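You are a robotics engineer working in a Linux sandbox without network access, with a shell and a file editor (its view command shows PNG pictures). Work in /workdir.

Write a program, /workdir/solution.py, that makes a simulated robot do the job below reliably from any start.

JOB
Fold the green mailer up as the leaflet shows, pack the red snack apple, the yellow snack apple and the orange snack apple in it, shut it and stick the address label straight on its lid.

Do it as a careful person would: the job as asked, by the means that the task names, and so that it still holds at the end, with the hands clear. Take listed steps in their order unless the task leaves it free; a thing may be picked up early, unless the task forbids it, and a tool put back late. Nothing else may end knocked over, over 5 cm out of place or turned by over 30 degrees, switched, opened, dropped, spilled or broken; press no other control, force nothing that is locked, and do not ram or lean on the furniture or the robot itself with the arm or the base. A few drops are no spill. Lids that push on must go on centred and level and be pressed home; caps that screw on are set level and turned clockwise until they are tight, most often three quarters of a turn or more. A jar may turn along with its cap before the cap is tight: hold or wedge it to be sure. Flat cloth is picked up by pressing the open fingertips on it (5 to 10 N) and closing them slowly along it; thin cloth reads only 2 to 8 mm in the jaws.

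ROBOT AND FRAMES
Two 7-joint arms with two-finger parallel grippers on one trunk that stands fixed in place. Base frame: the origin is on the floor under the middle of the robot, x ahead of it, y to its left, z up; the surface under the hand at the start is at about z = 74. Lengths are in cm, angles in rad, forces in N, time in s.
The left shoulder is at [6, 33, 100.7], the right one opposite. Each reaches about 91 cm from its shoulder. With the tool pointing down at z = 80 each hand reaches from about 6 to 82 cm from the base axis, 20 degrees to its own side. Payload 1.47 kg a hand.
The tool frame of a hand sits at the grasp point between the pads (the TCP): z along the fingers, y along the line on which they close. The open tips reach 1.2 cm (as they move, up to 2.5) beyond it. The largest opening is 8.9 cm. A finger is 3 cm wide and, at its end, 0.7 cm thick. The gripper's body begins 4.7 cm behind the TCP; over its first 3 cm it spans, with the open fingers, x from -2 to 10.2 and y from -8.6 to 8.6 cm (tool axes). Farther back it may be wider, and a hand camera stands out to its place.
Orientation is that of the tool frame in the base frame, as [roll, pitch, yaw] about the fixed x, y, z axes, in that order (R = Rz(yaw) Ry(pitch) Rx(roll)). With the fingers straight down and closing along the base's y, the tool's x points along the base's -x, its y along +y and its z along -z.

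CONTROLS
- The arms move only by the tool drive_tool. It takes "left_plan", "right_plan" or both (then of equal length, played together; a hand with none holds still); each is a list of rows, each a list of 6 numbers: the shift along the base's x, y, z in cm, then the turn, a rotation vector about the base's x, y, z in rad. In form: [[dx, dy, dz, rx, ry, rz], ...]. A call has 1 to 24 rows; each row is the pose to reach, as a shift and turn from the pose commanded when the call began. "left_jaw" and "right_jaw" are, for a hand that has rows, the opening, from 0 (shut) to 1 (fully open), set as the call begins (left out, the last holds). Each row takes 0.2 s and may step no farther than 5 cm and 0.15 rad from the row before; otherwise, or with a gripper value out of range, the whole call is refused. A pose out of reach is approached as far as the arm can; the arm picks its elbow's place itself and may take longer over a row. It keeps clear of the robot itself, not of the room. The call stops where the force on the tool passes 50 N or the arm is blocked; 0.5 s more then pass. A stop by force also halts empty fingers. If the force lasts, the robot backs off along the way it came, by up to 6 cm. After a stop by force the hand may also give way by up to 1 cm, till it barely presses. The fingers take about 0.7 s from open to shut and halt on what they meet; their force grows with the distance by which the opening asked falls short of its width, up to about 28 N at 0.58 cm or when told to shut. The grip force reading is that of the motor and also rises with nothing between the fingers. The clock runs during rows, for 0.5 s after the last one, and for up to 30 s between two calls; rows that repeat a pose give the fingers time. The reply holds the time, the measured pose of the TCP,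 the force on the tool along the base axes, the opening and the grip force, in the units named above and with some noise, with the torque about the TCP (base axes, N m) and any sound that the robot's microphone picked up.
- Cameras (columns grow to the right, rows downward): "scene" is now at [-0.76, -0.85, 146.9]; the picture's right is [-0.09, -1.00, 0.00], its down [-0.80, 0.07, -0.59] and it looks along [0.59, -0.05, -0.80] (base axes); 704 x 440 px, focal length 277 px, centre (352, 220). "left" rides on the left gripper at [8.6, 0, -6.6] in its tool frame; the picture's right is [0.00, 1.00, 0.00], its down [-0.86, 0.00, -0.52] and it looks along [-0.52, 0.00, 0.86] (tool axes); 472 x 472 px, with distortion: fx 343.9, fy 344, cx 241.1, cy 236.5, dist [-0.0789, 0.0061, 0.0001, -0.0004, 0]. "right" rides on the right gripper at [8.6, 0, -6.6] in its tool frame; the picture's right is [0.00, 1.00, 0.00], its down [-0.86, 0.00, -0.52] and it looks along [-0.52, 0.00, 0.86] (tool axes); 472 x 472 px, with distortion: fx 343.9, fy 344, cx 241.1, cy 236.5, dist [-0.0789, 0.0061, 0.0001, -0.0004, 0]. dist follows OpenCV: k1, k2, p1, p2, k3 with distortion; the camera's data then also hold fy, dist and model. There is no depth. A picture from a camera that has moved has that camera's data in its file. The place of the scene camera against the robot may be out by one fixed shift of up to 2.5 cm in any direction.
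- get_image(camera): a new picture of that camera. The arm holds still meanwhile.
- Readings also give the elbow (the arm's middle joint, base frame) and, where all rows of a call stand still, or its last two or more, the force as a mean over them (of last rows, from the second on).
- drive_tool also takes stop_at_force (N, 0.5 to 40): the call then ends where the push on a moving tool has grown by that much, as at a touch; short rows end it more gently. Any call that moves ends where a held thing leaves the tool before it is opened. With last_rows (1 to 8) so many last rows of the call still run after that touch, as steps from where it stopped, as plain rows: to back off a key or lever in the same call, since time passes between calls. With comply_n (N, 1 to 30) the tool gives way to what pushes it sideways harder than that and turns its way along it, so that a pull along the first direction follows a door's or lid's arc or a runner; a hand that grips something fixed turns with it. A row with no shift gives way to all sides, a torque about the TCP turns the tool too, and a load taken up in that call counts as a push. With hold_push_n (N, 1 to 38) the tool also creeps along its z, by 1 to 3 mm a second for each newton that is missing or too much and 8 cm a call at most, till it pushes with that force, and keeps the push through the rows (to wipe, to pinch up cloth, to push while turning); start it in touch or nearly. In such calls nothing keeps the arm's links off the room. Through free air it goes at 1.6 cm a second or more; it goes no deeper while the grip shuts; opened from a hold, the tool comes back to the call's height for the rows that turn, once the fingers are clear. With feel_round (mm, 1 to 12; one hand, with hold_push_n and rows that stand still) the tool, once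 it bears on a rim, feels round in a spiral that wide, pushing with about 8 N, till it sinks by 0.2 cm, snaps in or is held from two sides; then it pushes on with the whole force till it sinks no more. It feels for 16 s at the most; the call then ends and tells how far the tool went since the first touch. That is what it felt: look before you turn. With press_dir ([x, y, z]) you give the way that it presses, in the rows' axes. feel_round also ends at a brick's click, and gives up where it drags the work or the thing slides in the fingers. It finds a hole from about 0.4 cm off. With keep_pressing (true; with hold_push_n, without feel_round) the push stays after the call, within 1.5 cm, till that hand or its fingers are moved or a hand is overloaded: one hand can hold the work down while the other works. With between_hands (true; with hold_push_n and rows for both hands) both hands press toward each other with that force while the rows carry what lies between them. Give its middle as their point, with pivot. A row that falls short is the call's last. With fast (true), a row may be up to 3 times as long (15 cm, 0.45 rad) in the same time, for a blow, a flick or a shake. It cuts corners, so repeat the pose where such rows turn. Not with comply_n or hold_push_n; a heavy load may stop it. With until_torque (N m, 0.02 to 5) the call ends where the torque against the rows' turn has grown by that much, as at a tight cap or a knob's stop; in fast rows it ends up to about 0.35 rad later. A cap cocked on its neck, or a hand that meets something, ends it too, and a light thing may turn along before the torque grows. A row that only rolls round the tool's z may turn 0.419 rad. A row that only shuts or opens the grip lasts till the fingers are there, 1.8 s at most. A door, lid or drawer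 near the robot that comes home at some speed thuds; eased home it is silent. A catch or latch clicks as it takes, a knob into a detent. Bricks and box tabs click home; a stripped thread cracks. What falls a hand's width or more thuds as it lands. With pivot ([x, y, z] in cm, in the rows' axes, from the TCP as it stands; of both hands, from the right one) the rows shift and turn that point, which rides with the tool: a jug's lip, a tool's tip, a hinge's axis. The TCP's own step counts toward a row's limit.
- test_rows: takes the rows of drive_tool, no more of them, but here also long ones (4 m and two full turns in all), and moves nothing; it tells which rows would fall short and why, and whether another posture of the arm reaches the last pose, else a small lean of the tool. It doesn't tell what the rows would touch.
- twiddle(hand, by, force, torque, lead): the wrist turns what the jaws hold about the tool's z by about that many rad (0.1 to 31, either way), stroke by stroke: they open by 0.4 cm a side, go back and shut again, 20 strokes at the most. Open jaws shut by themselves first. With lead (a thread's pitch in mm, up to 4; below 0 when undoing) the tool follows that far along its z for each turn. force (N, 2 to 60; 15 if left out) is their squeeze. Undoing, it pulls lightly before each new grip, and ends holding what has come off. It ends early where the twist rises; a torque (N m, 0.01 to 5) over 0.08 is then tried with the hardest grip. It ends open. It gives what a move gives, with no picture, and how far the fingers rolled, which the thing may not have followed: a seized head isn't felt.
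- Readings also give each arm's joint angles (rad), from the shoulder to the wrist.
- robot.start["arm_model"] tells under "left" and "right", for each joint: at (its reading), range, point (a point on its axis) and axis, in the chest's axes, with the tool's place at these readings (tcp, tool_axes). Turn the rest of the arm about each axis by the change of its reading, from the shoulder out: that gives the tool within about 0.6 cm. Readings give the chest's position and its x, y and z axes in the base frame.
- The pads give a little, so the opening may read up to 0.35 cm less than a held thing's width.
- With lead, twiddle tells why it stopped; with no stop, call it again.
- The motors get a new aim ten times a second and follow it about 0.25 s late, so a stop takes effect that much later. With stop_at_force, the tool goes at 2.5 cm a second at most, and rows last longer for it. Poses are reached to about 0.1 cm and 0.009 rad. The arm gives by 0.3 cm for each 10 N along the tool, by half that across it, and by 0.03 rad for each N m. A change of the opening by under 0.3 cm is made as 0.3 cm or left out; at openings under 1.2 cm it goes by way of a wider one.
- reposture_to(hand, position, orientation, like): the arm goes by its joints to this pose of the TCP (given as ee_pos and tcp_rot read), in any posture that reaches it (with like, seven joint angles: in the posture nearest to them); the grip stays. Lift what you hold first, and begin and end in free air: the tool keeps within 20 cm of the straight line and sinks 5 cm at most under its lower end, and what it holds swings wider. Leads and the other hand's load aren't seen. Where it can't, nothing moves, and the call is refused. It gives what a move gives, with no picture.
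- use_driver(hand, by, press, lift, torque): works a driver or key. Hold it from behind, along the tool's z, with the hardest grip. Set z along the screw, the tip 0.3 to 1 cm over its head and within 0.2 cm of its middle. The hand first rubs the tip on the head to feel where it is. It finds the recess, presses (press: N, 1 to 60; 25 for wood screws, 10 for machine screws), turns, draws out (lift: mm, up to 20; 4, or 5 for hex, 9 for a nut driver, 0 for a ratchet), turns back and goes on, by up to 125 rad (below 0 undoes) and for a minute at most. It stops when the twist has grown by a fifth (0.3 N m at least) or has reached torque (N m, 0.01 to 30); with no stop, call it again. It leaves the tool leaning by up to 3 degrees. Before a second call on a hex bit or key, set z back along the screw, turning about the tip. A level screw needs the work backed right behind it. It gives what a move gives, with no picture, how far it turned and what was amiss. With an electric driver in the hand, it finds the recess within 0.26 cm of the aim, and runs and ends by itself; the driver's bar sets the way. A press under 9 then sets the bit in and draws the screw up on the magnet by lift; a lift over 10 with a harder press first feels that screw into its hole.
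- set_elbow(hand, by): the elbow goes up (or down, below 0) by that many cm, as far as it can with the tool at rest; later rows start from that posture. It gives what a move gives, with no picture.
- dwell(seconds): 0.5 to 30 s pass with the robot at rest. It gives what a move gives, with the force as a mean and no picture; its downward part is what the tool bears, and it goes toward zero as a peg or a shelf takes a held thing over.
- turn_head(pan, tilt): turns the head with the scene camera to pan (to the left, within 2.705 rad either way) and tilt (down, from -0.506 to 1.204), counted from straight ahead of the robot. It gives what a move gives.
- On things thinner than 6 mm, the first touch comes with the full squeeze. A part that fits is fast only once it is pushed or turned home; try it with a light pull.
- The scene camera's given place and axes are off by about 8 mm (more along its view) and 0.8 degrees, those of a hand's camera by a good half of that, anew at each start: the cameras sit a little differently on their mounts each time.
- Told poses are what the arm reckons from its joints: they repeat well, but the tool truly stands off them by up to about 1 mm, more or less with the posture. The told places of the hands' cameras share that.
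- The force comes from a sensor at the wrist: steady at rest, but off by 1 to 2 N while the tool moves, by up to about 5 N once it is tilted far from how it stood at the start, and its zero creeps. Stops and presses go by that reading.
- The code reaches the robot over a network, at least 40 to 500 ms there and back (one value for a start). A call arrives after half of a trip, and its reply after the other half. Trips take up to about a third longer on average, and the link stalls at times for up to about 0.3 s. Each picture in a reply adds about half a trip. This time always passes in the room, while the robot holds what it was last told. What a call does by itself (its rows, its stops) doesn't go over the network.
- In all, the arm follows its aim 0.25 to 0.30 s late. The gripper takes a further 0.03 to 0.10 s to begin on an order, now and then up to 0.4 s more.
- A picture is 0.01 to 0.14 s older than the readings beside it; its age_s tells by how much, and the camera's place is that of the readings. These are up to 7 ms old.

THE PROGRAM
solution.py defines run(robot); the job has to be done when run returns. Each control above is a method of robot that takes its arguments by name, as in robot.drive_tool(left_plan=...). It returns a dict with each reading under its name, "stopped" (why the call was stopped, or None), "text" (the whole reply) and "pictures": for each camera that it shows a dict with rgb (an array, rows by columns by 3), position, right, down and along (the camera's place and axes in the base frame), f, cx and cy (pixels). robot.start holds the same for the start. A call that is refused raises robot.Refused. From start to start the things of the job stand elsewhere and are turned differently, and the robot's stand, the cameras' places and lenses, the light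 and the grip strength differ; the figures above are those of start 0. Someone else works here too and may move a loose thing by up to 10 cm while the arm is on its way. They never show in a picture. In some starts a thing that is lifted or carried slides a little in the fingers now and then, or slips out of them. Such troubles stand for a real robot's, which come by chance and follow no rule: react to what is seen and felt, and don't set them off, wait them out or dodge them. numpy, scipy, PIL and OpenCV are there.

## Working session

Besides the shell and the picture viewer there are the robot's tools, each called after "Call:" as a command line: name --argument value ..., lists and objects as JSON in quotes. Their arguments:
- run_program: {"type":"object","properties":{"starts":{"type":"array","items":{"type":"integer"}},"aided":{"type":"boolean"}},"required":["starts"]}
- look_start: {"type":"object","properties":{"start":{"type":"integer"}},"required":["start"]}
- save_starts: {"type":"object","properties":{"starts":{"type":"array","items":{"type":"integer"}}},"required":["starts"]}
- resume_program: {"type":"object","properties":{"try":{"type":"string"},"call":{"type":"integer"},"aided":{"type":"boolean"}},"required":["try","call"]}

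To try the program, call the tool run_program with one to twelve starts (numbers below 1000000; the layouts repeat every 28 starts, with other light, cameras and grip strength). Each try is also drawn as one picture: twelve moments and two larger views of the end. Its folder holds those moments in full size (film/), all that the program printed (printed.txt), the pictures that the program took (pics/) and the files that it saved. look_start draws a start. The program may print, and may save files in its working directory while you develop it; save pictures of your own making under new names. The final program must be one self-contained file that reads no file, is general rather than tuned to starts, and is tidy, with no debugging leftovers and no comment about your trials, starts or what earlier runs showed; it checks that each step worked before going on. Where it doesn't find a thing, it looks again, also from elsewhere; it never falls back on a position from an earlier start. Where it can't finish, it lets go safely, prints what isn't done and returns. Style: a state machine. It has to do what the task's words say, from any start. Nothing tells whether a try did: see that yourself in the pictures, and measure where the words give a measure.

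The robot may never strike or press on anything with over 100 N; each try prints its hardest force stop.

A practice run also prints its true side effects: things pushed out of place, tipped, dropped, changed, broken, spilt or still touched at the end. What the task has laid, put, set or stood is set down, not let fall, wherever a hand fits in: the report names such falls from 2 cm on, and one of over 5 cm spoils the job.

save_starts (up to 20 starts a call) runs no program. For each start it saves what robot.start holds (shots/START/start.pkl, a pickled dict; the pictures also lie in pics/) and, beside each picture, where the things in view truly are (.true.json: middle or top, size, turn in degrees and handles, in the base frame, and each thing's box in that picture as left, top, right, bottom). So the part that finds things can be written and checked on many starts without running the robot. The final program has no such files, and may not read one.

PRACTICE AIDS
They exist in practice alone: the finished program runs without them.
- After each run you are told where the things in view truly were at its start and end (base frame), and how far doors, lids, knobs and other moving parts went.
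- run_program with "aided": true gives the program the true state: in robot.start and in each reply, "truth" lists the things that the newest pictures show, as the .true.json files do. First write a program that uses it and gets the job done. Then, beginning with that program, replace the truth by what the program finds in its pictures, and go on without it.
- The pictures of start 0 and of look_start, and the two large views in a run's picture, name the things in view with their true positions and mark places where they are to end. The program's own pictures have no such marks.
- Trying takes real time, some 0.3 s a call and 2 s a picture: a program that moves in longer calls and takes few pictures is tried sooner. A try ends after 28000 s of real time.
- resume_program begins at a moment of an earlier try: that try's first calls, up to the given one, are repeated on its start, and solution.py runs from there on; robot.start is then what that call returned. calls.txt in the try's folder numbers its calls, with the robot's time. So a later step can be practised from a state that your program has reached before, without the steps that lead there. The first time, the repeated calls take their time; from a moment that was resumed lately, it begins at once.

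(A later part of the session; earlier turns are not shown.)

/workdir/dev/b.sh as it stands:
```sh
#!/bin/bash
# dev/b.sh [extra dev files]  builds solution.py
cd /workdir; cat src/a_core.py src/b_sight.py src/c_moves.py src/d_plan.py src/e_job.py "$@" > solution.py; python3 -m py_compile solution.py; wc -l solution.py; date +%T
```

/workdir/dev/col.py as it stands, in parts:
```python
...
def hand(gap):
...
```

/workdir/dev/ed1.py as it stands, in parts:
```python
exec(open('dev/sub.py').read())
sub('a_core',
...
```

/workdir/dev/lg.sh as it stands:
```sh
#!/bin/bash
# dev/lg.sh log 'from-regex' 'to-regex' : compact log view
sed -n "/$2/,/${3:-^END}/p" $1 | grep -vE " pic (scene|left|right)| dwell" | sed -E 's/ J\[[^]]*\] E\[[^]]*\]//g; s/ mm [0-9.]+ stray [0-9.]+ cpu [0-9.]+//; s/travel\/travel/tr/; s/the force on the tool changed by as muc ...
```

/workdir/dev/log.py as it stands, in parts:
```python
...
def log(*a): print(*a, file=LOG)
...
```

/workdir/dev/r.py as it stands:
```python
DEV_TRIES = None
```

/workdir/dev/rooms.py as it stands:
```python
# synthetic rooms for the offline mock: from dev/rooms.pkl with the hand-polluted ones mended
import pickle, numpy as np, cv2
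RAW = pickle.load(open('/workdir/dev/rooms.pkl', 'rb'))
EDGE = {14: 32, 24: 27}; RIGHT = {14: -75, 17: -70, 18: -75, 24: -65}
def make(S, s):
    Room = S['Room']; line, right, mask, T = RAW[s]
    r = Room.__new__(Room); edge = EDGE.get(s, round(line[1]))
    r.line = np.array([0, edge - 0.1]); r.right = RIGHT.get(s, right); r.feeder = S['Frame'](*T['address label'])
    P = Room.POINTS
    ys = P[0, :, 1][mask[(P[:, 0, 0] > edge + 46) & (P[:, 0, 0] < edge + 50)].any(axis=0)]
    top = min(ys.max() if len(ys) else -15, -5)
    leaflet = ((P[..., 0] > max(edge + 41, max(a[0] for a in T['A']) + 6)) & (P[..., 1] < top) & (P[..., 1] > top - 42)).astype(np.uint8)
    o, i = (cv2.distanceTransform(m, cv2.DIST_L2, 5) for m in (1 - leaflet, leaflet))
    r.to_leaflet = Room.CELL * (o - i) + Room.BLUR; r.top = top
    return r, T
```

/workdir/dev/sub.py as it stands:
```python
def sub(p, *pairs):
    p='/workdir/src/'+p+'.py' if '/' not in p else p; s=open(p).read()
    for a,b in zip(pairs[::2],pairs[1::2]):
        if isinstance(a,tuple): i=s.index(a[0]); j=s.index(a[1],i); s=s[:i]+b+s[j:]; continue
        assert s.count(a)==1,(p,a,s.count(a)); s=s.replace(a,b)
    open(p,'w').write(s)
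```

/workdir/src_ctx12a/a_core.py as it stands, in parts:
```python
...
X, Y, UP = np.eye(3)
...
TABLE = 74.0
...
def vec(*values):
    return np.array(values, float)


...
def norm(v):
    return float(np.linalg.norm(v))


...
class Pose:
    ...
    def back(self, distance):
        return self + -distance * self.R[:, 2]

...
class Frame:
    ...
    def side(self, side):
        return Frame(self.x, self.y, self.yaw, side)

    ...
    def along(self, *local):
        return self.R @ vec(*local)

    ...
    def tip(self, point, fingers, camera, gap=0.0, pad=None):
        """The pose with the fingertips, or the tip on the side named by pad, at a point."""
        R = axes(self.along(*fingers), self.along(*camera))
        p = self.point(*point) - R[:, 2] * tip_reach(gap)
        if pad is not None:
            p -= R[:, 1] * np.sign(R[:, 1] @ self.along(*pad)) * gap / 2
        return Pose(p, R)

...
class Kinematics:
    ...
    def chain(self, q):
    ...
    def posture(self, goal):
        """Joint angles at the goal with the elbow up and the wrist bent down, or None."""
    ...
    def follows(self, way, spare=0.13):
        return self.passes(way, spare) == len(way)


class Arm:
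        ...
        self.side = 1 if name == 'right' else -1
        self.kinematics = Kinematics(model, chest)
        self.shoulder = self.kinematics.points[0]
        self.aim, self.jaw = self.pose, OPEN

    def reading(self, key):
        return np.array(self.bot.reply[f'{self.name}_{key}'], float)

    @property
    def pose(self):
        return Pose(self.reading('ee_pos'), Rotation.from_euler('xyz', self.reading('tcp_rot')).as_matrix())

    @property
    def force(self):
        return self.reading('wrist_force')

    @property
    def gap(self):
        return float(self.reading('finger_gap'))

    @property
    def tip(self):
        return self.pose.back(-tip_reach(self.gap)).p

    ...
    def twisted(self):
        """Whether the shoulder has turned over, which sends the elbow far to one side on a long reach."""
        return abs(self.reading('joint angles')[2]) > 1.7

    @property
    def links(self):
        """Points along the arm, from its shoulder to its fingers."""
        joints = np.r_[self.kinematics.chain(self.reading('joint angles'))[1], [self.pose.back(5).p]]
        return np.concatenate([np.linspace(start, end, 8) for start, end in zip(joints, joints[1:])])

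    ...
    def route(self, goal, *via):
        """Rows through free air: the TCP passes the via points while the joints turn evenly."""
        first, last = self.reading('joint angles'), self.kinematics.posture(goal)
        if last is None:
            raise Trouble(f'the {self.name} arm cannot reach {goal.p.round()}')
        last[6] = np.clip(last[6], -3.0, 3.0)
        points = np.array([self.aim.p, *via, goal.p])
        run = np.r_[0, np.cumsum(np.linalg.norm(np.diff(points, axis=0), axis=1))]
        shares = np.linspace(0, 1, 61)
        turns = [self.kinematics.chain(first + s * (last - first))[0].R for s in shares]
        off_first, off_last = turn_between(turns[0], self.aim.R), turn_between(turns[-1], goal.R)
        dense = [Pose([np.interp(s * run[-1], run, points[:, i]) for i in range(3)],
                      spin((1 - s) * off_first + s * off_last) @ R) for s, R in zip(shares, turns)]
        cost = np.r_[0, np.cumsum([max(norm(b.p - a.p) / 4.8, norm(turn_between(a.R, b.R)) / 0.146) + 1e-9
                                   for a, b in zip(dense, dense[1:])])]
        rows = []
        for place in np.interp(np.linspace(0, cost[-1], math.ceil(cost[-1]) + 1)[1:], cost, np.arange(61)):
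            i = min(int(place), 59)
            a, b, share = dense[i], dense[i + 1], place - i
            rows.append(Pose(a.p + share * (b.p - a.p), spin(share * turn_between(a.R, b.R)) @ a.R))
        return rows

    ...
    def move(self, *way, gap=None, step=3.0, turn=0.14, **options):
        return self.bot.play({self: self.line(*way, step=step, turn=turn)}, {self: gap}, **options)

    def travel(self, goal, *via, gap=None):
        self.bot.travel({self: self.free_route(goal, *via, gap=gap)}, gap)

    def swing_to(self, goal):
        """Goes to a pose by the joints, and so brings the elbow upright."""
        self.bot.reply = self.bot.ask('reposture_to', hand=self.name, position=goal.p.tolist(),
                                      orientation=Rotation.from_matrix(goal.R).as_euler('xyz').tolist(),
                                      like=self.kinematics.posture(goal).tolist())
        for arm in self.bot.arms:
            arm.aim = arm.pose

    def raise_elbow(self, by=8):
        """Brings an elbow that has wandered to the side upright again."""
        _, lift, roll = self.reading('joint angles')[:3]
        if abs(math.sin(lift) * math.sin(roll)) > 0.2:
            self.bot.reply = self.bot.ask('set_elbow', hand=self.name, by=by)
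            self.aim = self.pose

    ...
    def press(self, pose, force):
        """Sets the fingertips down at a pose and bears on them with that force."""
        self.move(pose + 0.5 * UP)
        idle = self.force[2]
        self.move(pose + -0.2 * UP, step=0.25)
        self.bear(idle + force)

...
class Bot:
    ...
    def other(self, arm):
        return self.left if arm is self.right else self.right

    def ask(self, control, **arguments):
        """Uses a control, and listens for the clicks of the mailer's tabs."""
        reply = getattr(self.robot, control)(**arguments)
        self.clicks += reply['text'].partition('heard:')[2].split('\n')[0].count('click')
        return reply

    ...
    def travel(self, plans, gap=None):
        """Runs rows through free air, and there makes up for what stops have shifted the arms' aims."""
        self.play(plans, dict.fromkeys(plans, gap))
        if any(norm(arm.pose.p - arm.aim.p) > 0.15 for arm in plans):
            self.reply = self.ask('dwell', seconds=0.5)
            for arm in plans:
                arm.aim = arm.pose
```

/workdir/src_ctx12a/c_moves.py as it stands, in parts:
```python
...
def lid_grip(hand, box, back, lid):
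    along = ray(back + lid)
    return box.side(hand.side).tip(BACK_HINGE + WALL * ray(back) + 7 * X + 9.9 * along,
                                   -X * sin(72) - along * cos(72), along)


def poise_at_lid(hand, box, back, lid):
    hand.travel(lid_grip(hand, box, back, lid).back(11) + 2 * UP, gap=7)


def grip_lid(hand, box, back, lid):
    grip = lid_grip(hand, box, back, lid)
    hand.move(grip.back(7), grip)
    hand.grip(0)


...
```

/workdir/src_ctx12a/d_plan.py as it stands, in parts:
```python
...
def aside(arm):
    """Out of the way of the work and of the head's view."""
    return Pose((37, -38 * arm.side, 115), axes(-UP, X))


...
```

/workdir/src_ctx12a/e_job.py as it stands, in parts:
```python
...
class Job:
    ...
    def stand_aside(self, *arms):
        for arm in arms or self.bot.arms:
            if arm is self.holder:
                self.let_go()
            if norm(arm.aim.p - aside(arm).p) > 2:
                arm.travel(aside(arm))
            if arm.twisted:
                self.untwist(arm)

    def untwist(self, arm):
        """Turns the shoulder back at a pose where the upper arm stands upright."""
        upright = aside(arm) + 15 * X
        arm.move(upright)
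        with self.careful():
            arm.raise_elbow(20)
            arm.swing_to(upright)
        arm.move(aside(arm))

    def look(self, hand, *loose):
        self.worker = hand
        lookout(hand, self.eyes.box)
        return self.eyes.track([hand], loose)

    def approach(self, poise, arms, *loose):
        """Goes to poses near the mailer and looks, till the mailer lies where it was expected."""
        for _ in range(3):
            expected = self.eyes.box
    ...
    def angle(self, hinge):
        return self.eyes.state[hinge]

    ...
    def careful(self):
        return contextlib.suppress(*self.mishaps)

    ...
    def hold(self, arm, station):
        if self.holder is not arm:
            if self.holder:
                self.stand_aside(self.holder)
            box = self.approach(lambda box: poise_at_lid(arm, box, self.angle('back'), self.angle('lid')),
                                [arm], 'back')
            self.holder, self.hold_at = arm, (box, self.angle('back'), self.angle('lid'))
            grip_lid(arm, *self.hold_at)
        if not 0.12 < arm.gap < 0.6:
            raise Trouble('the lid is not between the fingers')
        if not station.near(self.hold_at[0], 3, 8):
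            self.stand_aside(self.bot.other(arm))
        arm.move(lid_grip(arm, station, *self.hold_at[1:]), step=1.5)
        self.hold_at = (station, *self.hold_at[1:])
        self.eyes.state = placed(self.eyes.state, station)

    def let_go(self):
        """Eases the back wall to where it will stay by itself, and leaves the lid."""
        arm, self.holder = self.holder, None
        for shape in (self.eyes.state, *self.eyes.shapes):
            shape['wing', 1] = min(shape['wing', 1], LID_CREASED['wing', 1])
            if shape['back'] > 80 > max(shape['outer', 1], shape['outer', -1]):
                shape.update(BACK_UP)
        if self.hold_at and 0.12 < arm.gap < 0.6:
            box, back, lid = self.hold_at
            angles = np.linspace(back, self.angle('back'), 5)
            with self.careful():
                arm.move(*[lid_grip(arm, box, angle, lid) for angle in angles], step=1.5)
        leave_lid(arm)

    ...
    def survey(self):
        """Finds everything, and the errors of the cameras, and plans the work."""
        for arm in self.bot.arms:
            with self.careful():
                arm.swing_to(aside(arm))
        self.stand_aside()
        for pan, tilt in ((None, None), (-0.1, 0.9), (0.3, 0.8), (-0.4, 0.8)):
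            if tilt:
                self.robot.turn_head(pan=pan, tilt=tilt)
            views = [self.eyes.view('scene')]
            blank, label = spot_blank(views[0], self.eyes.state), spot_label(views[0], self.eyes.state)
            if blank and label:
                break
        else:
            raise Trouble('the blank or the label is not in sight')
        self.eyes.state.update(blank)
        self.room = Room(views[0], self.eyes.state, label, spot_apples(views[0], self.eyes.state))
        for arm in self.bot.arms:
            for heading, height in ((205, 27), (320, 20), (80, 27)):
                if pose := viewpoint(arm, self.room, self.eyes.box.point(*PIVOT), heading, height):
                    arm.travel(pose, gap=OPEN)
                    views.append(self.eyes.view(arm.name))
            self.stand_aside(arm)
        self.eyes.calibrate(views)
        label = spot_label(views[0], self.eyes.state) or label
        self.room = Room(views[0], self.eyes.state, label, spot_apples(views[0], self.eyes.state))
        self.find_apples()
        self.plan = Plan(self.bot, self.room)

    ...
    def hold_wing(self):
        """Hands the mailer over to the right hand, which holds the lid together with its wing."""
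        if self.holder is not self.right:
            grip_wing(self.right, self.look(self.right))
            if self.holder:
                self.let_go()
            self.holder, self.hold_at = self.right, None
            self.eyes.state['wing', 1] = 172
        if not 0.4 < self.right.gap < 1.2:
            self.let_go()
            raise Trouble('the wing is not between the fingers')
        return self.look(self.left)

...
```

```bash
cd /workdir; cat > dev/x.py <<'EOF'
exec(open('dev/sub.py').read())
sub('a_core', '''        """Whether the shoulder has turned over, which sends the elbow far to one side on a long reach."""
        return abs(self.reading('joint angles')[2]) > 1.7
''', '''        """Whether the shoulder or the wrist has turned over, so that the arm no longer moves as rehearsed."""
        return abs(self.joints[2]) > 1.7 or self.joints[5] < -0.3
''', '''    @property
    def force(self):
''', '''    @property
    def joints(self):
        return self.reading('joint angles')

    @property
    def force(self):
''', "self.kinematics.chain(self.reading('joint angles'))[1]", "self.kinematics.chain(self.joints)[1]",
"first, last = self.reading('joint angles'), self.kinematics.posture(goal)", "first, last = self.joints, self.kinematics.posture(goal)",
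"_, lift, roll = self.reading('joint angles')[:3]", "_, lift, roll = self.joints[:3]",
'''    def swing_to(self, goal):
        """Goes to a pose by the joints, and so brings the elbow upright."""
        self.bot.reply = self.bot.ask('reposture_to', hand=self.name, position=goal.p.tolist(),
                                      orientation=Rotation.from_matrix(goal.R).as_euler('xyz').tolist(),
                                      like=self.kinematics.posture(goal).tolist())
''', '''    def swing_to(self, joints):
        """Goes to a posture by the joints."""
        goal = self.kinematics.chain(joints)[0]
        self.bot.reply = self.bot.ask('reposture_to', hand=self.name, position=goal.p.tolist(), like=joints.tolist(),
                                      orientation=Rotation.from_matrix(goal.R).as_euler('xyz').tolist())
''')
sub('c_moves', '''def poise_at_lid(hand, box, back, lid):
    hand.travel(lid_grip(hand, box, back, lid).back(11) + 2 * UP, gap=7)


def grip_lid(hand, box, back, lid):
    grip = lid_grip(hand, box, back, lid)
    hand.move(grip.back(7), grip)
    hand.grip(0)
''', '''def way_to_lid(hand, box, back, lid):
    grip = lid_grip(hand, box, back, lid)
    return [grip.back(11) + 2 * UP, grip.back(7), grip]


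def poise_at_lid(hand, box, back, lid):
    hand.travel(way_to_lid(hand, box, back, lid)[0], gap=7)


def grip_lid(hand, box, back, lid):
    hand.move(*way_to_lid(hand, box, back, lid)[1:])
    hand.grip(0)


def tow(hand, box, distance):
    """Drags the mailer toward its front with a finger on the base, just behind the front wall."""
    pin = box.side(hand.side).tip((0, -2.8, 0.45), (0, -0.1, -1), -Y)
    hand.travel(pin + 10 * UP, gap=0)
    hand.press(pin, 4)
    hand.move(hand.aim + box.along(0, -distance, 0), step=0.7)
    hand.move(hand.aim + box.along(0, 0.3, 0.6), hand.aim + box.along(0, 1.5, 2), hand.aim + box.along(0, 1.5, 11))
''')
sub('e_job', '''            if norm(arm.aim.p - aside(arm).p) > 2:
                arm.travel(aside(arm))
            if arm.twisted:
                self.untwist(arm)

    def untwist(self, arm):
        """Turns the shoulder back at a pose where the upper arm stands upright."""
        upright = aside(arm) + 15 * X
        arm.move(upright)
        with self.careful():
            arm.raise_elbow(20)
            arm.swing_to(upright)
        arm.move(aside(arm))
''', '''            try:
                if norm(arm.aim.p - aside(arm).p) > 2:
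                    arm.travel(aside(arm))
            except Trouble:
                if not arm.twisted or arm.pose.p[2] < TABLE + 30:
                    raise
            if arm.twisted:
                self.untwist(arm)

    def untwist(self, arm):
        """Turns the wrist back while it is nearly straight, and the shoulder while the upper arm is upright."""
        upright = aside(arm) + 15 * X
        now, goal = arm.joints, arm.kinematics.posture(upright)
        if now[5] < 0:
            for wrist in ((now[4], -0.3, now[6]), (goal[4], 0.3, goal[6]), goal[4:]):
                arm.swing_to(np.r_[now[:4], np.clip(wrist, -2.9, 2.9)])
        arm.move(upright)
        with self.careful():
            arm.raise_elbow(20)
            arm.swing_to(goal)
        arm.move(aside(arm))
''', "arm.swing_to(aside(arm))", "arm.swing_to(arm.kinematics.posture(aside(arm)))",
'''                self.stand_aside(self.holder)
            box = self.approach(lambda box: poise_at_lid(arm, box, self.angle('back'), self.angle('lid')),
                                [arm], 'back')
''', '''                self.stand_aside(self.holder)
            self.bring_in_reach(arm, station)
            box = self.approach(lambda box: poise_at_lid(arm, box, self.angle('back'), self.angle('lid')),
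                                [arm], 'back')
''', '''    def let_go(self):
''', '''    def bring_in_reach(self, arm, station):
        """Tows the empty mailer nearer if its lid is too far away."""
        for _ in range(3):
            box = self.eyes.box
            if self.packed or box.x < station.x or arm.kinematics.follows(
                    way_to_lid(arm, box, self.angle('back'), self.angle('lid')), 0):
                return
            self.stand_aside(self.bot.other(arm))
            tow(arm, self.look(arm), min(box.x - station.x + 1.5, 6))
            self.look(arm)

    def let_go(self):
''', '''            self.eyes.state['wing', 1] = 172
''', '''            self.eyes.state.update({'back': 90, 'lid': 0, ('wing', 1): 172})
''')
EOF
python3 dev/x.py; grep -n "swing_to\|reposture" dev/mock2.py dev/*.py | head; cat dev/res.sh; ls runs/060_start65/snap* | head -8; ls runs/060_start102/snap*smooth* | head -3
```

```text
dev/mock2.py:23:        def reposture_to(m, hand, position, orientation, like):
dev/ed1.py:19:"""        self.bot.reply = self.bot.robot.reposture_to(
dev/ed1.py:22:""", """        self.bot.reply = self.bot.ask('reposture_to', hand=self.name, position=goal.p.tolist(),
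dev/lib.py:30:        s.last=s.r.reposture_to(hand=h,position=list(map(float,p)),orientation=list(map(float,Rot.from_matrix(R).as_euler('xyz'))),**kw)
dev/mock2.py:23:        def reposture_to(m, hand, position, orientation, like):
dev/x.py:17:'''    def swing_to(self, goal):
dev/x.py:19:        self.bot.reply = self.bot.ask('reposture_to', hand=self.name, position=goal.p.tolist(),
dev/x.py:22:''', '''    def swing_to(self, joints):
dev/x.py:25:        self.bot.reply = self.bot.ask('reposture_to', hand=self.name, position=goal.p.tolist(), like=joints.tolist(),
dev/x.py:69:            arm.swing_to(upright)
#!/bin/bash
# dev/res.sh snapfile [python line] : builds a solution that resumes from that snapshot
cd /workdir; echo "SNAP = pickle.loads(zlib.decompress(base64.b64decode('$(cat $1)')))" > dev/r.py; echo "$2" >> dev/r.py; dev/b.sh dev/log.py dev/r.py
runs/060_start65/snap_020_slide.txt
runs/060_start65/snap_036_back_wall.txt
runs/060_start65/snap_072_front_wall.txt
runs/060_start65/snap_131_right_ears.txt
runs/060_start65/snap_155_right_ears.txt
runs/060_start65/snap_161_right_ears.txt
runs/060_start65/snap_167_right_ears.txt
runs/060_start65/snap_173_right_ears.txt
runs/060_start102/snap_626_smooth.txt
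runs/060_start102/snap_640_smooth.txt
runs/060_start102/snap_654_smooth.txt
```

```bash
cd /workdir; dev/res.sh runs/060_start65/snap_131_right_ears.txt "STOP_AT=('left ears',)"; python3 -m py_compile solution.py
```

```text
2512 solution.py
22:37:00
```

Call:
resume_program --try "060_start65" --call 131 --aided true

```text
start 65: the program ran to its end; ended at 337 s after 51 calls; force stops 0; side effects: apple mailer lid is still touched; apple mailer flap is still touched; apple mailer left dust is still touched; picture: runs/061_start65/film.png
truly, at the start (base frame, cm): green mailer middle [54.5, 8.8, 74.1], turned -102.0 degrees; snack apple middle [47.5, -33.2, 76.5], turned 149.0 degrees; green mailer inside top [54.9, 8.7, 74.3], turned -102.0 degrees; snack apple middle [63.2, -27.5, 76.6], turned -23.0 degrees; snack apple middle [69.9, -16.4, 76.6], turned -100.0 degrees; address label middle [60.2, 43.2, 81.5], turned -122.0 degrees; green mailer left front ear middle [48.2, 23.1, 74.1], turned to -0.0 degrees (shut 90.0, open 0.0); green mailer front wall middle [45.4, 10.8, 74.1], turned to 0.0 degrees (shut 90.0, open 0.0); green mailer left outer wall middle [57.5, 22.2, 74.1], turned to -0.0 degrees (shut 90.0, open 0.0); green mailer left wall top middle [58.3, 25.9, 74.1], turned to 0.0 degrees (shut 90.0, open 0.0); green mailer left inner wall middle [59.1, 29.6, 74.1], turned to 0.0 degrees (shut 90.0, open 0.0); green mailer right front ear middle [42.8, -1.6, 74.1], turned to -0.0 degrees (shut 90.0, open 0.0); green mailer left back ear middle [66.2, 19.1, 74.1], turned to 0.0 degrees (shut 90.0, open 0.0); label feeder middle [63.0, 41.5, 77.7], turned -122.0 degrees; green mailer back wall middle [63.6, 6.8, 74.1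], turned to -0.0 degrees (shut 90.0, open 0.0); green mailer right outer wall middle [51.5, -4.7, 74.1], turned to -0.0 degrees (shut 90.0, open 0.0)
truly, at the end (base frame, cm): green mailer middle [49.5, 0.0, 74.2], turned -90.0 degrees; snack apple middle [47.5, -33.2, 76.5], turned 149.0 degrees; green mailer inside top [49.9, 0.0, 74.3], turned -90.0 degrees; snack apple middle [56.9, -37.2, 76.6], turned -93.0 degrees; snack apple middle [65.0, -35.2, 76.6], turned -116.0 degrees; address label middle [60.2, 43.2, 81.5], turned -122.0 degrees; green mailer left lid wing middle [63.6, 11.7, 83.9], turned to 0.1 degrees (shut 90.0, open 0.0); green mailer tuck flap middle [69.3, -0.1, 90.6], turned to 0.5 degrees (shut 90.0, open 0.0); green mailer lid middle [63.6, 0.0, 83.8], turned to -0.4 degrees (shut 90.0, open 0.0); green mailer left back ear middle [57.6, 12.6, 76.7], turned to -0.0 degrees (shut 90.0, open 0.0); green mailer back wall middle [57.7, 0.0, 76.8], turned to 50.1 degrees (shut 90.0, open 0.0); green mailer right front ear middle [45.4, -9.9, 78.0], turned to 91.0 degrees (shut 90.0, open 0.0); green mailer right back ear middle [55.5, -9.9, 78.4], turned to 92.7 degrees (shut 90.0, open 0.0); green mailer right wall top middle [49.4, -17.5, 74.2], turned to -0.0 degrees (shut 90.0, open 0.0); green mailer right inner wall middle [49.4, -21.3, 74.2], turned to -0.0 degrees (shut 90.0, open 0.0); green mailer right outer wall middle [49.5, -13.8, 74.2], turned to 0.5 degrees (shut 90.0, open 0.0)
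truly, parts that move: green mailer left front ear turns from 90 (shut) to 0 (open) degrees: -0 at the start, -78.9 to 0.2 on the way, -43.8 at the end; green mailer front wall turns from 90 (shut) to 0 (open) degrees: 0 at the start, -4.2 to 162.1 on the way, 76.3 at the end; green mailer left outer wall turns from 90 (shut) to 0 (open) degrees: -0 at the start, -0 to 0.6 on the way, 0 at the end; green mailer left wall top turns from 90 (shut) to 0 (open) degrees: 0 at the start, -0.1 to 0 on the way, -0 at the end; green mailer left inner wall turns from 90 (shut) to 0 (open) degrees: 0 at the start, 0 to 0 on the way, -0 at the end; green mailer right front ear turns from 90 (shut) to 0 (open) degrees: -0 at the start, -78.9 to 172 on the way, 91 at the end; green mailer left back ear turns from 90 (shut) to 0 (open) degrees: 0 at the start, 0 to 0 on the way, -0 at the end; green mailer back wall turns from 90 (shut) to 0 (open) degrees: -0 at the start, -0.8 to 122.2 on the way, 50.1 at the end
The mailer is folded, packed, shut and labelled.
```

```bash
cd /workdir; W=200 dev/lg.sh runs/061_start65/log.txt '== right ears' 'END' | sed -n 18,60p; dev/res.sh runs/060_start102/snap_626_smooth.txt ""
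```

```text
 151 284s tow/tr L [-0.07 -2.8 10.45] F[0 0 0] g0.0
 152 285s bring_in_reach/tow/press L [0.02 -2.84 0.88] F[0 0 0] g0.0
 153 286s bring_in_reach/tow/press L [0.03 -2.76 0.4 ] F[-1 -1 4] g0.0
 154 288s hold/bring_in_reach/tow L [-0.04 -5.96 0.4 ] F[0 2 5] g0.0
 155 289s hold/bring_in_reach/tow L [-0.07 -4.6 11.23] F[0 0 0] g0.0
 156 295s lookout/tr L [-13.11 -3.41 15.43] F[0 0 0] g0.0
 157 297s lookout/tr L [-18.03 -2.97 16.95] F[0 0 0] g0.0
SEE 159 (49.29,5.33,-92.3) err [0.13 0.02 0.2 ] 0.3 tilt 0 | front=95/90 back=50/48 RfrontE=-41 LfrontE=-41/-44
 160 303s poise_at_lid/tr L [-18.09 18.88 17.83] F[-1 0 -1] g6.99
SEE 162 (49.23,5.33,-92.2) err [0.12 0.07 0.2 ] 0.2 tilt 0 | front=95 back=49/48 RfrontE=-41 LfrontE=-41/-44
 163 304s ready/hold/grip_lid L [-7.61 16.88 12.98] F[-1 0 -1] g6.99
 164 306s hold/grip_lid/grip L [-6.96 16.75 12.84] F[-1 0 -1] g0.27
 165 308s ears/ready/hold L [-2.44 16.89 12.94] F[-1 0 -2] g0.27
 166 311s lookout/tr R [18.04 -3.09 16.98] F[0 0 0] g0.0
SEE 168 (49.47,0.03,-90.2) err [0.03 0.03 0.2 ] 0.2 tilt 0 | front=95 back=49/50 RfrontE=-41/-44 LfrontE=-41
 169 314s fold_ears/tr R [16.99 -13.13 12. ] F[-1 0 0] g0.0
 170 316s ears/fold_ears R [13.17 -9.12 2.11] F[0 0 0] g0.0
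 171 320s ears/fold_ears/flatten R [6.34 -4.09 2.07] F[0 1 1] g0.0
 172 321s ears/fold_ears/flatten R [6.27 -4.89 2.1 ] F[0 2 1] g0.0
 173 322s ears/fold_ears/flatten R [12.37 -2.84 2.14] F[0 0 0] g0.0
 174 325s ears/fold_ears R [13.7 11.16 1.39] F[0 0 0] g0.0
 175 328s ears/fold_ears/flatten R [6.35 6.91 4.24] F[1 -2 2] g0.0
 176 329s ears/fold_ears/flatten l [-7.28 16.87 12.88] F[-3 3 -1] g0.32 R [6.26 7.18 4.08] F[2 -3 5] g0.0
 177 331s ears/fold_ears/flatten R [12.25 5.8 5.1 ] F[-1 0 0] g0.0
 178 333s ears/fold_ears R [19.99 -2.14 13.9 ] F[0 0 0] g0.0
 179 336s lookout/tr R [18. -3.09 16.94] F[0 0 0] g0.0
SEE 181 (49.46,0.09,-90.2) err [0.09 0.04 0.2 ] 0.2 tilt 0 | front=77 back=49/50 RfrontE=92/91 RbackE=95/93 LfrontE=-41
== left ears call 181 t=336 apples [[47.5, -33.1], [64.9, -35.5], [56.9, -37.5]]
END 182 336.0
2512 solution.py
22:52:08
```

Call:
resume_program --try "060_start102" --call 626 --aided true

```text
start 102: the program ran to its end; ended at 1196 s after 47 calls; force stops 0; side effects: none; picture: runs/062_start102/film.png
truly, at the start (base frame, cm): green mailer middle [70.0, -12.4, 74.1], turned 82.0 degrees; snack apple middle [37.7, -45.4, 76.5], turned 63.0 degrees; green mailer inside top [69.6, -12.4, 74.3], turned 82.0 degrees; snack apple middle [54.8, -51.9, 76.6], turned -42.0 degrees; snack apple middle [52.5, -40.2, 76.6], turned 176.0 degrees; address label middle [41.8, 11.5, 81.5], turned -102.0 degrees; label feeder middle [45.0, 10.8, 77.7], turned -102.0 degrees; green mailer right lid wing middle [53.3, 1.9, 74.1], turned to 0.0 degrees (shut 90.0, open 0.0); green mailer tuck flap middle [42.9, -8.5, 74.1], turned to -0.0 degrees (shut 90.0, open 0.0); green mailer lid middle [51.7, -9.8, 74.1], turned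 to -0.0 degrees (shut 90.0, open 0.0); green mailer right back ear middle [62.7, 1.4, 74.1], turned to 0.0 degrees (shut 90.0, open 0.0); green mailer back wall middle [60.8, -11.1, 74.1], turned to -0.0 degrees (shut 90.0, open 0.0); green mailer left lid wing middle [50.0, -21.4, 74.1], turned to 0.0 degrees (shut 90.0, open 0.0); green mailer left back ear middle [59.1, -23.6, 74.1], turned to 0.0 degrees (shut 90.0, open 0.0); green mailer left inner wall middle [67.0, -33.5, 74.1], turned to 0.0 degrees (shut 90.0, open 0.0); green mailer right outer wall middle [72.0, 1.2, 74.1], turned to -0.0 degrees (shut 90.0, open 0.0)
truly, at the end (base frame, cm): green mailer middle [45.8, -18.1, 74.1], turned -102.0 degrees; green mailer inside top [46.2, -18.2, 74.3], turned -102.0 degrees; address label middle [44.9, -18.8, 81.0], turned -102.0 degrees; green mailer right wall top middle [43.6, -27.9, 81.1], turned to 88.9 degrees (shut 90.0, open 0.0); green mailer right lid wing middle [44.0, -27.0, 78.3], turned to 94.9 degrees (shut 90.0, open 0.0); green mailer right front ear middle [40.4, -27.2, 77.5], turned to 89.5 degrees (shut 90.0, open 0.0); green mailer right outer wall middle [43.5, -28.3, 77.6], turned to 89.6 degrees (shut 90.0, open 0.0); green mailer right inner wall middle [43.7, -27.6, 77.7], turned to 90.5 degrees (shut 90.0, open 0.0); green mailer right back ear middle [46.8, -28.6, 77.4], turned to 89.5 degrees (shut 90.0, open 0.0); green mailer lid middle [45.8, -18.2, 80.8], turned to 91.5 degrees (shut 90.0, open 0.0); green mailer front wall middle [40.0, -16.9, 77.6], turned to 89.3 degrees (shut 90.0, open 0.0); green mailer tuck flap middle [40.3, -16.9, 77.5], turned to 88.1 degrees (shut 90.0, open 0.0); green mailer back wall middle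 [51.5, -19.4, 77.6], turned to 90.8 degrees (shut 90.0, open 0.0)
truly, parts that move: green mailer right lid wing turns from 90 (shut) to 0 (open) degrees: 0 at the start, -2.4 to 172 on the way, 94.9 at the end; green mailer tuck flap turns from 90 (shut) to 0 (open) degrees: -0 at the start, -0 to 114.3 on the way, 88.1 at the end; green mailer lid turns from 90 (shut) to 0 (open) degrees: -0 at the start, -1.6 to 91.5 on the way, 91.5 at the end; green mailer right back ear turns from 90 (shut) to 0 (open) degrees: 0 at the start, 0 to 172 on the way, 89.5 at the end; green mailer back wall turns from 90 (shut) to 0 (open) degrees: -0 at the start, -0.7 to 121.7 on the way, 90.8 at the end; green mailer left lid wing turns from 90 (shut) to 0 (open) degrees: 0 at the start, -2.6 to 172 on the way, 92.4 at the end; green mailer left back ear turns from 90 (shut) to 0 (open) degrees: 0 at the start, 0 to 172 on the way, 89.5 at the end; green mailer left inner wall turns from 90 (shut) to 0 (open) degrees: 0 at the start, 0 to 109.2 on the way, 92.5 at the end
smooth: the left arm fell short
The mailer is folded, packed, shut and labelled.
```

```bash
cd /workdir; head -30 runs/062_start102/log.txt | cut -c1-220
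```

```text
== smooth call 626 t=0 apples []
  627 1135s stand_aside/travel/travel L [-59.17   5.39  37.42] F[0 0 0] g1.6 J[-0.6  0.7  1.1  0.8 -0.7  1.9  0.2] E[ 25  40 122]
TROUBLE smooth the left arm fell short
  628 1136s back_off/grip R [18.03 -3.06 16.92] F[0 0 0] g3.01 J[-0.2 -0.4  0.2  2.6  0.1  1.   1.6] E[ -1 -30 129]
  629 1138s back_off R [18.07 -3.11 30.93] F[0 0 0] g3.01 J[-0.2 -0.5  0.1  2.2  0.1  1.4  1.6] E[ -3 -30 129]
  630 1140s stand_aside/travel/travel L [-53.21 -19.15  38.48] F[0 1 1] g1.6 J[-1.1 -0.7  0.5  2.   0.3  1.7 -0.6] E[  1  19 127]
  631 1143s stand_aside/travel/travel R [21.48 -4.49 38.48] F[0 0 0] g3.01 J[ 0.1 -0.5 -0.2  2.  -0.1  1.7 -0. ] E[ -4 -35 129]
  632 1143s pic scene back_off/track/view
SEE 632 (45.67,-17.98,-102.2) err [0.09 0.15 0.1 ] 0.2 tilt 0 mm 0.622 stray 0.000 cpu 0.1 | front=89/89 back=90/91 lid=92/92 tuck=88/88 Router=90/90 Rtop=85/89 Rinner=95/90 RfrontE=92/90 RbackE=95/90 Rwing=95/95 Louter=
  633 1147s lookout/travel/travel R [18.03 -3.1  16.94] F[0 0 0] g0.0 J[-0.3 -0.5  0.2  2.6  0.1  1.   1.6] E[ -2 -30 129]
  634 1147s pic scene look/track/view
  635 1147s pic right look/track/view
SEE 635 (45.69,-18.01,-102.2) err [0.06 0.12 0.1 ] 0.2 tilt 0 mm 0.932 stray 0.000 cpu 0.1 | front=89/89 back=90/91 lid=92/92 tuck=88/88 Router=90/90 Rtop=85/89 Rinner=95/90 RfrontE=92/90 RbackE=95/90 Rwing=95/95 Louter=
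  636 1150s stand_aside/travel/travel R [21.48 -4.4  38.6 ] F[0 0 0] g0.0 J[ 0.1 -0.5 -0.2  2.  -0.1  1.7 -0. ] E[ -4 -35 129]
== smooth call 636 t=1150 apples []
  637 1154s lookout/travel/travel R [18.08 -3.07 16.9 ] F[0 0 0] g0.0 J[-0.3 -0.4  0.2  2.6  0.1  1.   1.6] E[ -2 -30 129]
  638 1154s pic scene look/track/view
  639 1154s pic right look/track/view
SEE 639 (45.68,-18.00,-102.1) err [0.07 0.14 0.1 ] 0.1 tilt 0 mm 0.931 stray 0.000 cpu 0.4 | front=89/89 back=90/91 lid=90/92 tuck=88/88 Router=90/90 Rtop=85/89 Rinner=95/90 RfrontE=92/90 RbackE=95/90 Rwing=95/95 Louter=
  640 1156s smooth_label/travel/travel R [5.18 3.36 9.7 ] F[0 0 0] g0.0 J[-0.2  0.   0.4  2.3 -0.   0.8  2. ] E[ 12 -32 130]
  641 1157s smooth/smooth_label/dab R [5.19 3.33 7.89] F[0 0 0] g0.0 J[-0.2  0.1  0.4  2.4 -0.   0.7  2. ] E[ 13 -32 130]
  642 1159s smooth/smooth_label/dab R [5.18 3.35 7.15] F[0 0 1] g0.0 J[-0.2  0.1  0.4  2.4 -0.   0.7  2. ] E[ 14 -32 130] STOP stopped in row 5 (right hand): the force on the tool changed by as much as was asked; the 
  643 1160s smooth/smooth_label/dab R [5.2  3.3  8.04] F[0 0 0] g0.0 J[-0.2  0.1  0.4  2.4 -0.   0.7  2. ] E[ 13 -32 130]
  644 1161s smooth/smooth_label/dab R [1.76 3.41 7.89] F[0 0 0] g0.0 J[-0.1  0.1  0.4  2.3 -0.1  0.7  2.1] E[ 14 -32 129]
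  645 1162s smooth/smooth_label/dab R [1.83 3.42 7.15] F[0 0 1] g0.0 J[-0.1  0.1  0.4  2.3 -0.1  0.7  2.1] E[ 15 -32 129] STOP stopped in row 5 (right hand): the force on the tool changed by as much as was asked; the 
  646 1164s smooth/smooth_label/dab R [1.72 3.41 8.03] F[0 0 0] g0.0 J[-0.1  0.1  0.4  2.3 -0.1  0.7  2.1] E[ 14 -32 129]
  647 1165s smooth/smooth_label/dab R [-1.61  3.5   7.88] F[0 0 0] g0.0 J[-0.1  0.2  0.4  2.2 -0.1  0.8  2.2] E[ 16 -31 129]
  648 1166s smooth/smooth_label/dab R [-1.56  3.48  7.24] F[0 0 0] g0.0 J[-0.1  0.2  0.4  2.2 -0.1  0.7  2.2] E[ 16 -31 129] STOP stopped in row 5 (right hand): the force on the tool changed by as much as was asked; the 
  649 1167s smooth/smooth_label/dab R [-1.58  3.42  8.11] F[0 0 0] g0.0 J[-0.1  0.2  0.4  2.2 -0.1  0.8  2.2] E[ 16 -31 129]
  650 1168s smooth/smooth_label/dab R [-1.53  0.2   7.93] F[0 0 0] g0.0 J[-0.   0.1  0.4  2.4 -0.1  0.7  2.2] E[ 13 -31 130]
```

```bash
cd /workdir
cat > dev/r.py <<'EOF'
def SETUP(job, dev):
    for arm in job.bot.arms: arm.swing_to(arm.kinematics.posture(aside(arm)))
    for arm, s in ((job.left, 1), (job.right, -1)):
        q = arm.joints
        for w in ((q[4], .3, q[6]), (2.9 * s, -.3, -2.9 * s), (2.9 * s, -1.7, -2.9 * s)):
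            arm.swing_to(np.r_[q[:4], w])
        with job.careful(): arm.swing_to(vec(-1.2 * s, .2, 1.3 * s, 1.4, 2.9 * s, -1.7, -3.0 * s))
        log('FLIPPED', arm.name, arm.joints, arm.twisted)
        try: job.stand_aside(arm)
        except job.mishaps as e: log('FAILED', e)
        log('AFTER', arm.name, arm.joints, arm.twisted, arm.pose.p)
STOP_AT = ('survey',)
EOF
dev/b.sh dev/log.py dev/r.py
```

```text
2522 solution.py
23:43:51
```

Call:
run_program --starts '[102]' --aided true

```text
start 102: the program ran to its end; ended at 34 s after 13 calls; force stops 0; side effects: none; picture: runs/063_start102/film.png
truly, at the start (base frame, cm): green mailer middle [70.0, -12.4, 74.1], turned 82.0 degrees; snack apple middle [37.7, -45.4, 76.5], turned 63.0 degrees; green mailer inside top [69.6, -12.4, 74.3], turned 82.0 degrees; snack apple middle [54.8, -51.9, 76.6], turned -42.0 degrees; snack apple middle [52.5, -40.2, 76.6], turned 176.0 degrees; address label middle [41.8, 11.5, 81.5], turned -102.0 degrees; label feeder middle [45.0, 10.8, 77.7], turned -102.0 degrees; green mailer right lid wing middle [53.3, 1.9, 74.1], turned to 0.0 degrees (shut 90.0, open 0.0); green mailer tuck flap middle [42.9, -8.5, 74.1], turned to -0.0 degrees (shut 90.0, open 0.0); green mailer lid middle [51.7, -9.8, 74.1], turned to -0.0 degrees (shut 90.0, open 0.0); green mailer right back ear middle [62.7, 1.4, 74.1], turned to 0.0 degrees (shut 90.0, open 0.0); green mailer back wall middle [60.8, -11.1, 74.1], turned to -0.0 degrees (shut 90.0, open 0.0); green mailer left lid wing middle [50.0, -21.4, 74.1], turned to 0.0 degrees (shut 90.0, open 0.0); green mailer left back ear middle [59.1, -23.6, 74.1], turned to 0.0 degrees (shut 90.0, open 0.0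); green mailer left inner wall middle [67.0, -33.5, 74.1], turned to 0.0 degrees (shut 90.0, open 0.0); green mailer right outer wall middle [72.0, 1.2, 74.1], turned to -0.0 degrees (shut 90.0, open 0.0)
truly, at the end (base frame, cm): green mailer middle [70.0, -12.4, 74.1], turned 82.0 degrees; snack apple middle [37.7, -45.4, 76.5], turned 63.0 degrees; green mailer inside top [69.6, -12.4, 74.3], turned 82.0 degrees; snack apple middle [54.8, -51.9, 76.6], turned -42.0 degrees; snack apple middle [52.5, -40.2, 76.6], turned 176.0 degrees; address label middle [41.8, 11.5, 81.5], turned -102.0 degrees
truly, parts that move: green mailer right lid wing turns from 90 (shut) to 0 (open) degrees: 0 at the start, 0 to 0 on the way, 0 at the end; green mailer tuck flap turns from 90 (shut) to 0 (open) degrees: -0 at the start, -0 to -0 on the way, -0 at the end; green mailer lid turns from 90 (shut) to 0 (open) degrees: -0 at the start, -0 to -0 on the way, -0 at the end; green mailer right back ear turns from 90 (shut) to 0 (open) degrees: 0 at the start, 0 to 0 on the way, 0 at the end; green mailer back wall turns from 90 (shut) to 0 (open) degrees: -0 at the start, -0 to -0 on the way, -0 at the end; green mailer left lid wing turns from 90 (shut) to 0 (open) degrees: 0 at the start, 0 to 0 on the way, 0 at the end; green mailer left back ear turns from 90 (shut) to 0 (open) degrees: 0 at the start, 0 to 0 on the way, 0 at the end; green mailer left inner wall turns from 90 (shut) to 0 (open) degrees: 0 at the start, 0 to 0 on the way, 0 at the end
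The mailer is folded, packed, shut and labelled.
```

```bash
cd /workdir; cut -c1-200 runs/063_start102/log.txt
```

```text
  1 3s reposture_to l [37.01 38.   39.78] F[0 0 0] g8.9 J[-0.2 -0.5  0.   2.  -0.   1.7 -0.2] E[ -3  32 129]
  2 7s reposture_to r [ 36.98 -38.    39.75] F[0 0 0] g8.9 J[-0.2 -0.5  0.   2.   0.   1.7 -0.2] E[ -4 -31 129]
  3 10s reposture_to l [56.15 40.96 67.81] F[ 0 -1  1] g8.9 J[-0.1 -0.5 -0.   2.  -0.   0.3 -0.1] E[ -3  32 129]
  4 13s reposture_to l [52.39 43.96 53.3 ] F[-1 -1  1] g8.9 J[-0.1 -0.5  0.   2.   2.7 -0.3 -2.7] E[ -4  32 129]
  5 17s reposture_to l [20.03 41.21 40.87] F[0 0 0] g8.9 J[-0.8 -1.1  0.3  2.2 -0.   1.9 -0.3] E[ -8  15 120]
  6 20s reposture_to l [38.53 38.71 40.92] F[0 0 0] g8.9 J[-0.2 -0.4  0.1  1.9 -0.   1.7 -0.1] E[ -1  31 129]
FLIPPED left [-0.25 -0.44  0.08  1.9  -0.02  1.68 -0.1 ] False
  7 20s stand_aside/travel/travel L [36.99 38.02 39.71] F[0 0 0] g8.9 J[-0.2 -0.5  0.   2.   0.   1.7 -0.2] E[ -4  30 129]
AFTER left [-0.23 -0.52  0.04  2.    0.02  1.65 -0.19] False [ 36.98  38.02 114.92]
  8 23s reposture_to r [ 56.07 -41.15  67.58] F[-2  0 -1] g8.9 J[-0.2 -0.5 -0.   2.  -0.   0.3 -0.2] E[ -4 -32 129]
  9 27s reposture_to r [ 53.38 -37.12  53.12] F[-2  0 -2] g8.9 J[-0.2 -0.5  0.   2.  -2.7 -0.3  2.7] E[ -3 -31 129]
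  10 31s reposture_to r [ 21.79 -29.55  40.73] F[ 0  0 -1] g8.9 J[ 0.5 -1.1 -0.2  2.2  0.   1.9  0.3] E[-14 -45 120]
  11 32s reposture_to r [ 38.66 -27.27  40.75] F[0 0 0] g8.9 J[ 0.3 -0.4 -0.1  1.9  0.   1.7  0.1] E[ -1 -36 129]
FLIPPED right [ 0.28 -0.44 -0.1   1.9   0.01  1.68  0.11] False
  12 34s stand_aside/travel/travel R [ 36.89 -38.04  39.88] F[0 0 0] g8.9 J[ 0.2 -0.5 -0.2  2.  -0.1  1.7 -0. ] E[ -4 -36 129]
AFTER right [ 0.19 -0.53 -0.23  1.98 -0.12  1.67 -0.02] False [ 36.89 -38.04 115.09]
== survey call 12 t=34 apples []
  13 34s pic scene view
END 13 33.5
```

```bash
cd /workdir; cat > dev/r.py <<'EOF'
def SETUP(job, dev):
    for arm in job.bot.arms: arm.swing_to(arm.kinematics.posture(aside(arm)))
    for direct in (False, True):
      for arm, s in ((job.left, 1), (job.right, -1)):
        q = arm.joints
        with job.careful():
            for w in ((q[4], .3, q[6]), (2.9 * s, -.3, -2.9 * s)):
                arm.swing_to(np.r_[q[:4], w])
            q = arm.joints
            arm.move(*[arm.kinematics.chain(np.r_[q[:5], j6, q[6]])[0] for j6 in (-.6, -.9, -1.2, -1.5)])
            arm.move(aside(arm))
        log('FLIPPED', arm.name, arm.joints, arm.twisted)
        try:
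            if direct: arm.swing_to(arm.kinematics.posture(aside(arm)))
            else: job.stand_aside(arm)
        except job.mishaps as e: log('FAILED', e)
        log('AFTER', arm.name, arm.joints, arm.twisted, arm.pose.p)
STOP_AT = ('survey',)
EOF
dev/b.sh dev/log.py dev/r.py
```

```text
2528 solution.py
23:46:12
```

Call:
run_program --starts '[102]' --aided true

```text
start 102: the program ran to its end; ended at 93 s after 33 calls; force stops 0; side effects: none; picture: runs/064_start102/film.png
truly, at the start (base frame, cm): green mailer middle [70.0, -12.4, 74.1], turned 82.0 degrees; snack apple middle [37.7, -45.4, 76.5], turned 63.0 degrees; green mailer inside top [69.6, -12.4, 74.3], turned 82.0 degrees; snack apple middle [54.8, -51.9, 76.6], turned -42.0 degrees; snack apple middle [52.5, -40.2, 76.6], turned 176.0 degrees; address label middle [41.8, 11.5, 81.5], turned -102.0 degrees; label feeder middle [45.0, 10.8, 77.7], turned -102.0 degrees; green mailer right lid wing middle [53.3, 1.9, 74.1], turned to 0.0 degrees (shut 90.0, open 0.0); green mailer tuck flap middle [42.9, -8.5, 74.1], turned to -0.0 degrees (shut 90.0, open 0.0); green mailer lid middle [51.7, -9.8, 74.1], turned to -0.0 degrees (shut 90.0, open 0.0); green mailer right back ear middle [62.7, 1.4, 74.1], turned to 0.0 degrees (shut 90.0, open 0.0); green mailer back wall middle [60.8, -11.1, 74.1], turned to -0.0 degrees (shut 90.0, open 0.0); green mailer left lid wing middle [50.0, -21.4, 74.1], turned to 0.0 degrees (shut 90.0, open 0.0); green mailer left back ear middle [59.1, -23.6, 74.1], turned to 0.0 degrees (shut 90.0, open 0.0); green mailer left inner wall middle [67.0, -33.5, 74.1], turned to 0.0 degrees (shut 90.0, open 0.0); green mailer right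 outer wall middle [72.0, 1.2, 74.1], turned to -0.0 degrees (shut 90.0, open 0.0)
truly, at the end (base frame, cm): green mailer middle [70.0, -12.4, 74.1], turned 82.0 degrees; snack apple middle [37.7, -45.4, 76.5], turned 63.0 degrees; green mailer inside top [69.6, -12.4, 74.3], turned 82.0 degrees; snack apple middle [54.8, -51.9, 76.6], turned -42.0 degrees; snack apple middle [52.5, -40.2, 76.6], turned 176.0 degrees; address label middle [41.8, 11.5, 81.5], turned -102.0 degrees
truly, parts that move: green mailer right lid wing turns from 90 (shut) to 0 (open) degrees: 0 at the start, 0 to 0 on the way, 0 at the end; green mailer tuck flap turns from 90 (shut) to 0 (open) degrees: -0 at the start, -0 to -0 on the way, -0 at the end; green mailer lid turns from 90 (shut) to 0 (open) degrees: -0 at the start, -0 to -0 on the way, -0 at the end; green mailer right back ear turns from 90 (shut) to 0 (open) degrees: 0 at the start, 0 to 0 on the way, 0 at the end; green mailer back wall turns from 90 (shut) to 0 (open) degrees: -0 at the start, -0 to -0 on the way, -0 at the end; green mailer left lid wing turns from 90 (shut) to 0 (open) degrees: 0 at the start, 0 to 0 on the way, 0 at the end; green mailer left back ear turns from 90 (shut) to 0 (open) degrees: 0 at the start, 0 to 0 on the way, 0 at the end; green mailer left inner wall turns from 90 (shut) to 0 (open) degrees: 0 at the start, 0 to 0 on the way, 0 at the end
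The mailer is folded, packed, shut and labelled.
```

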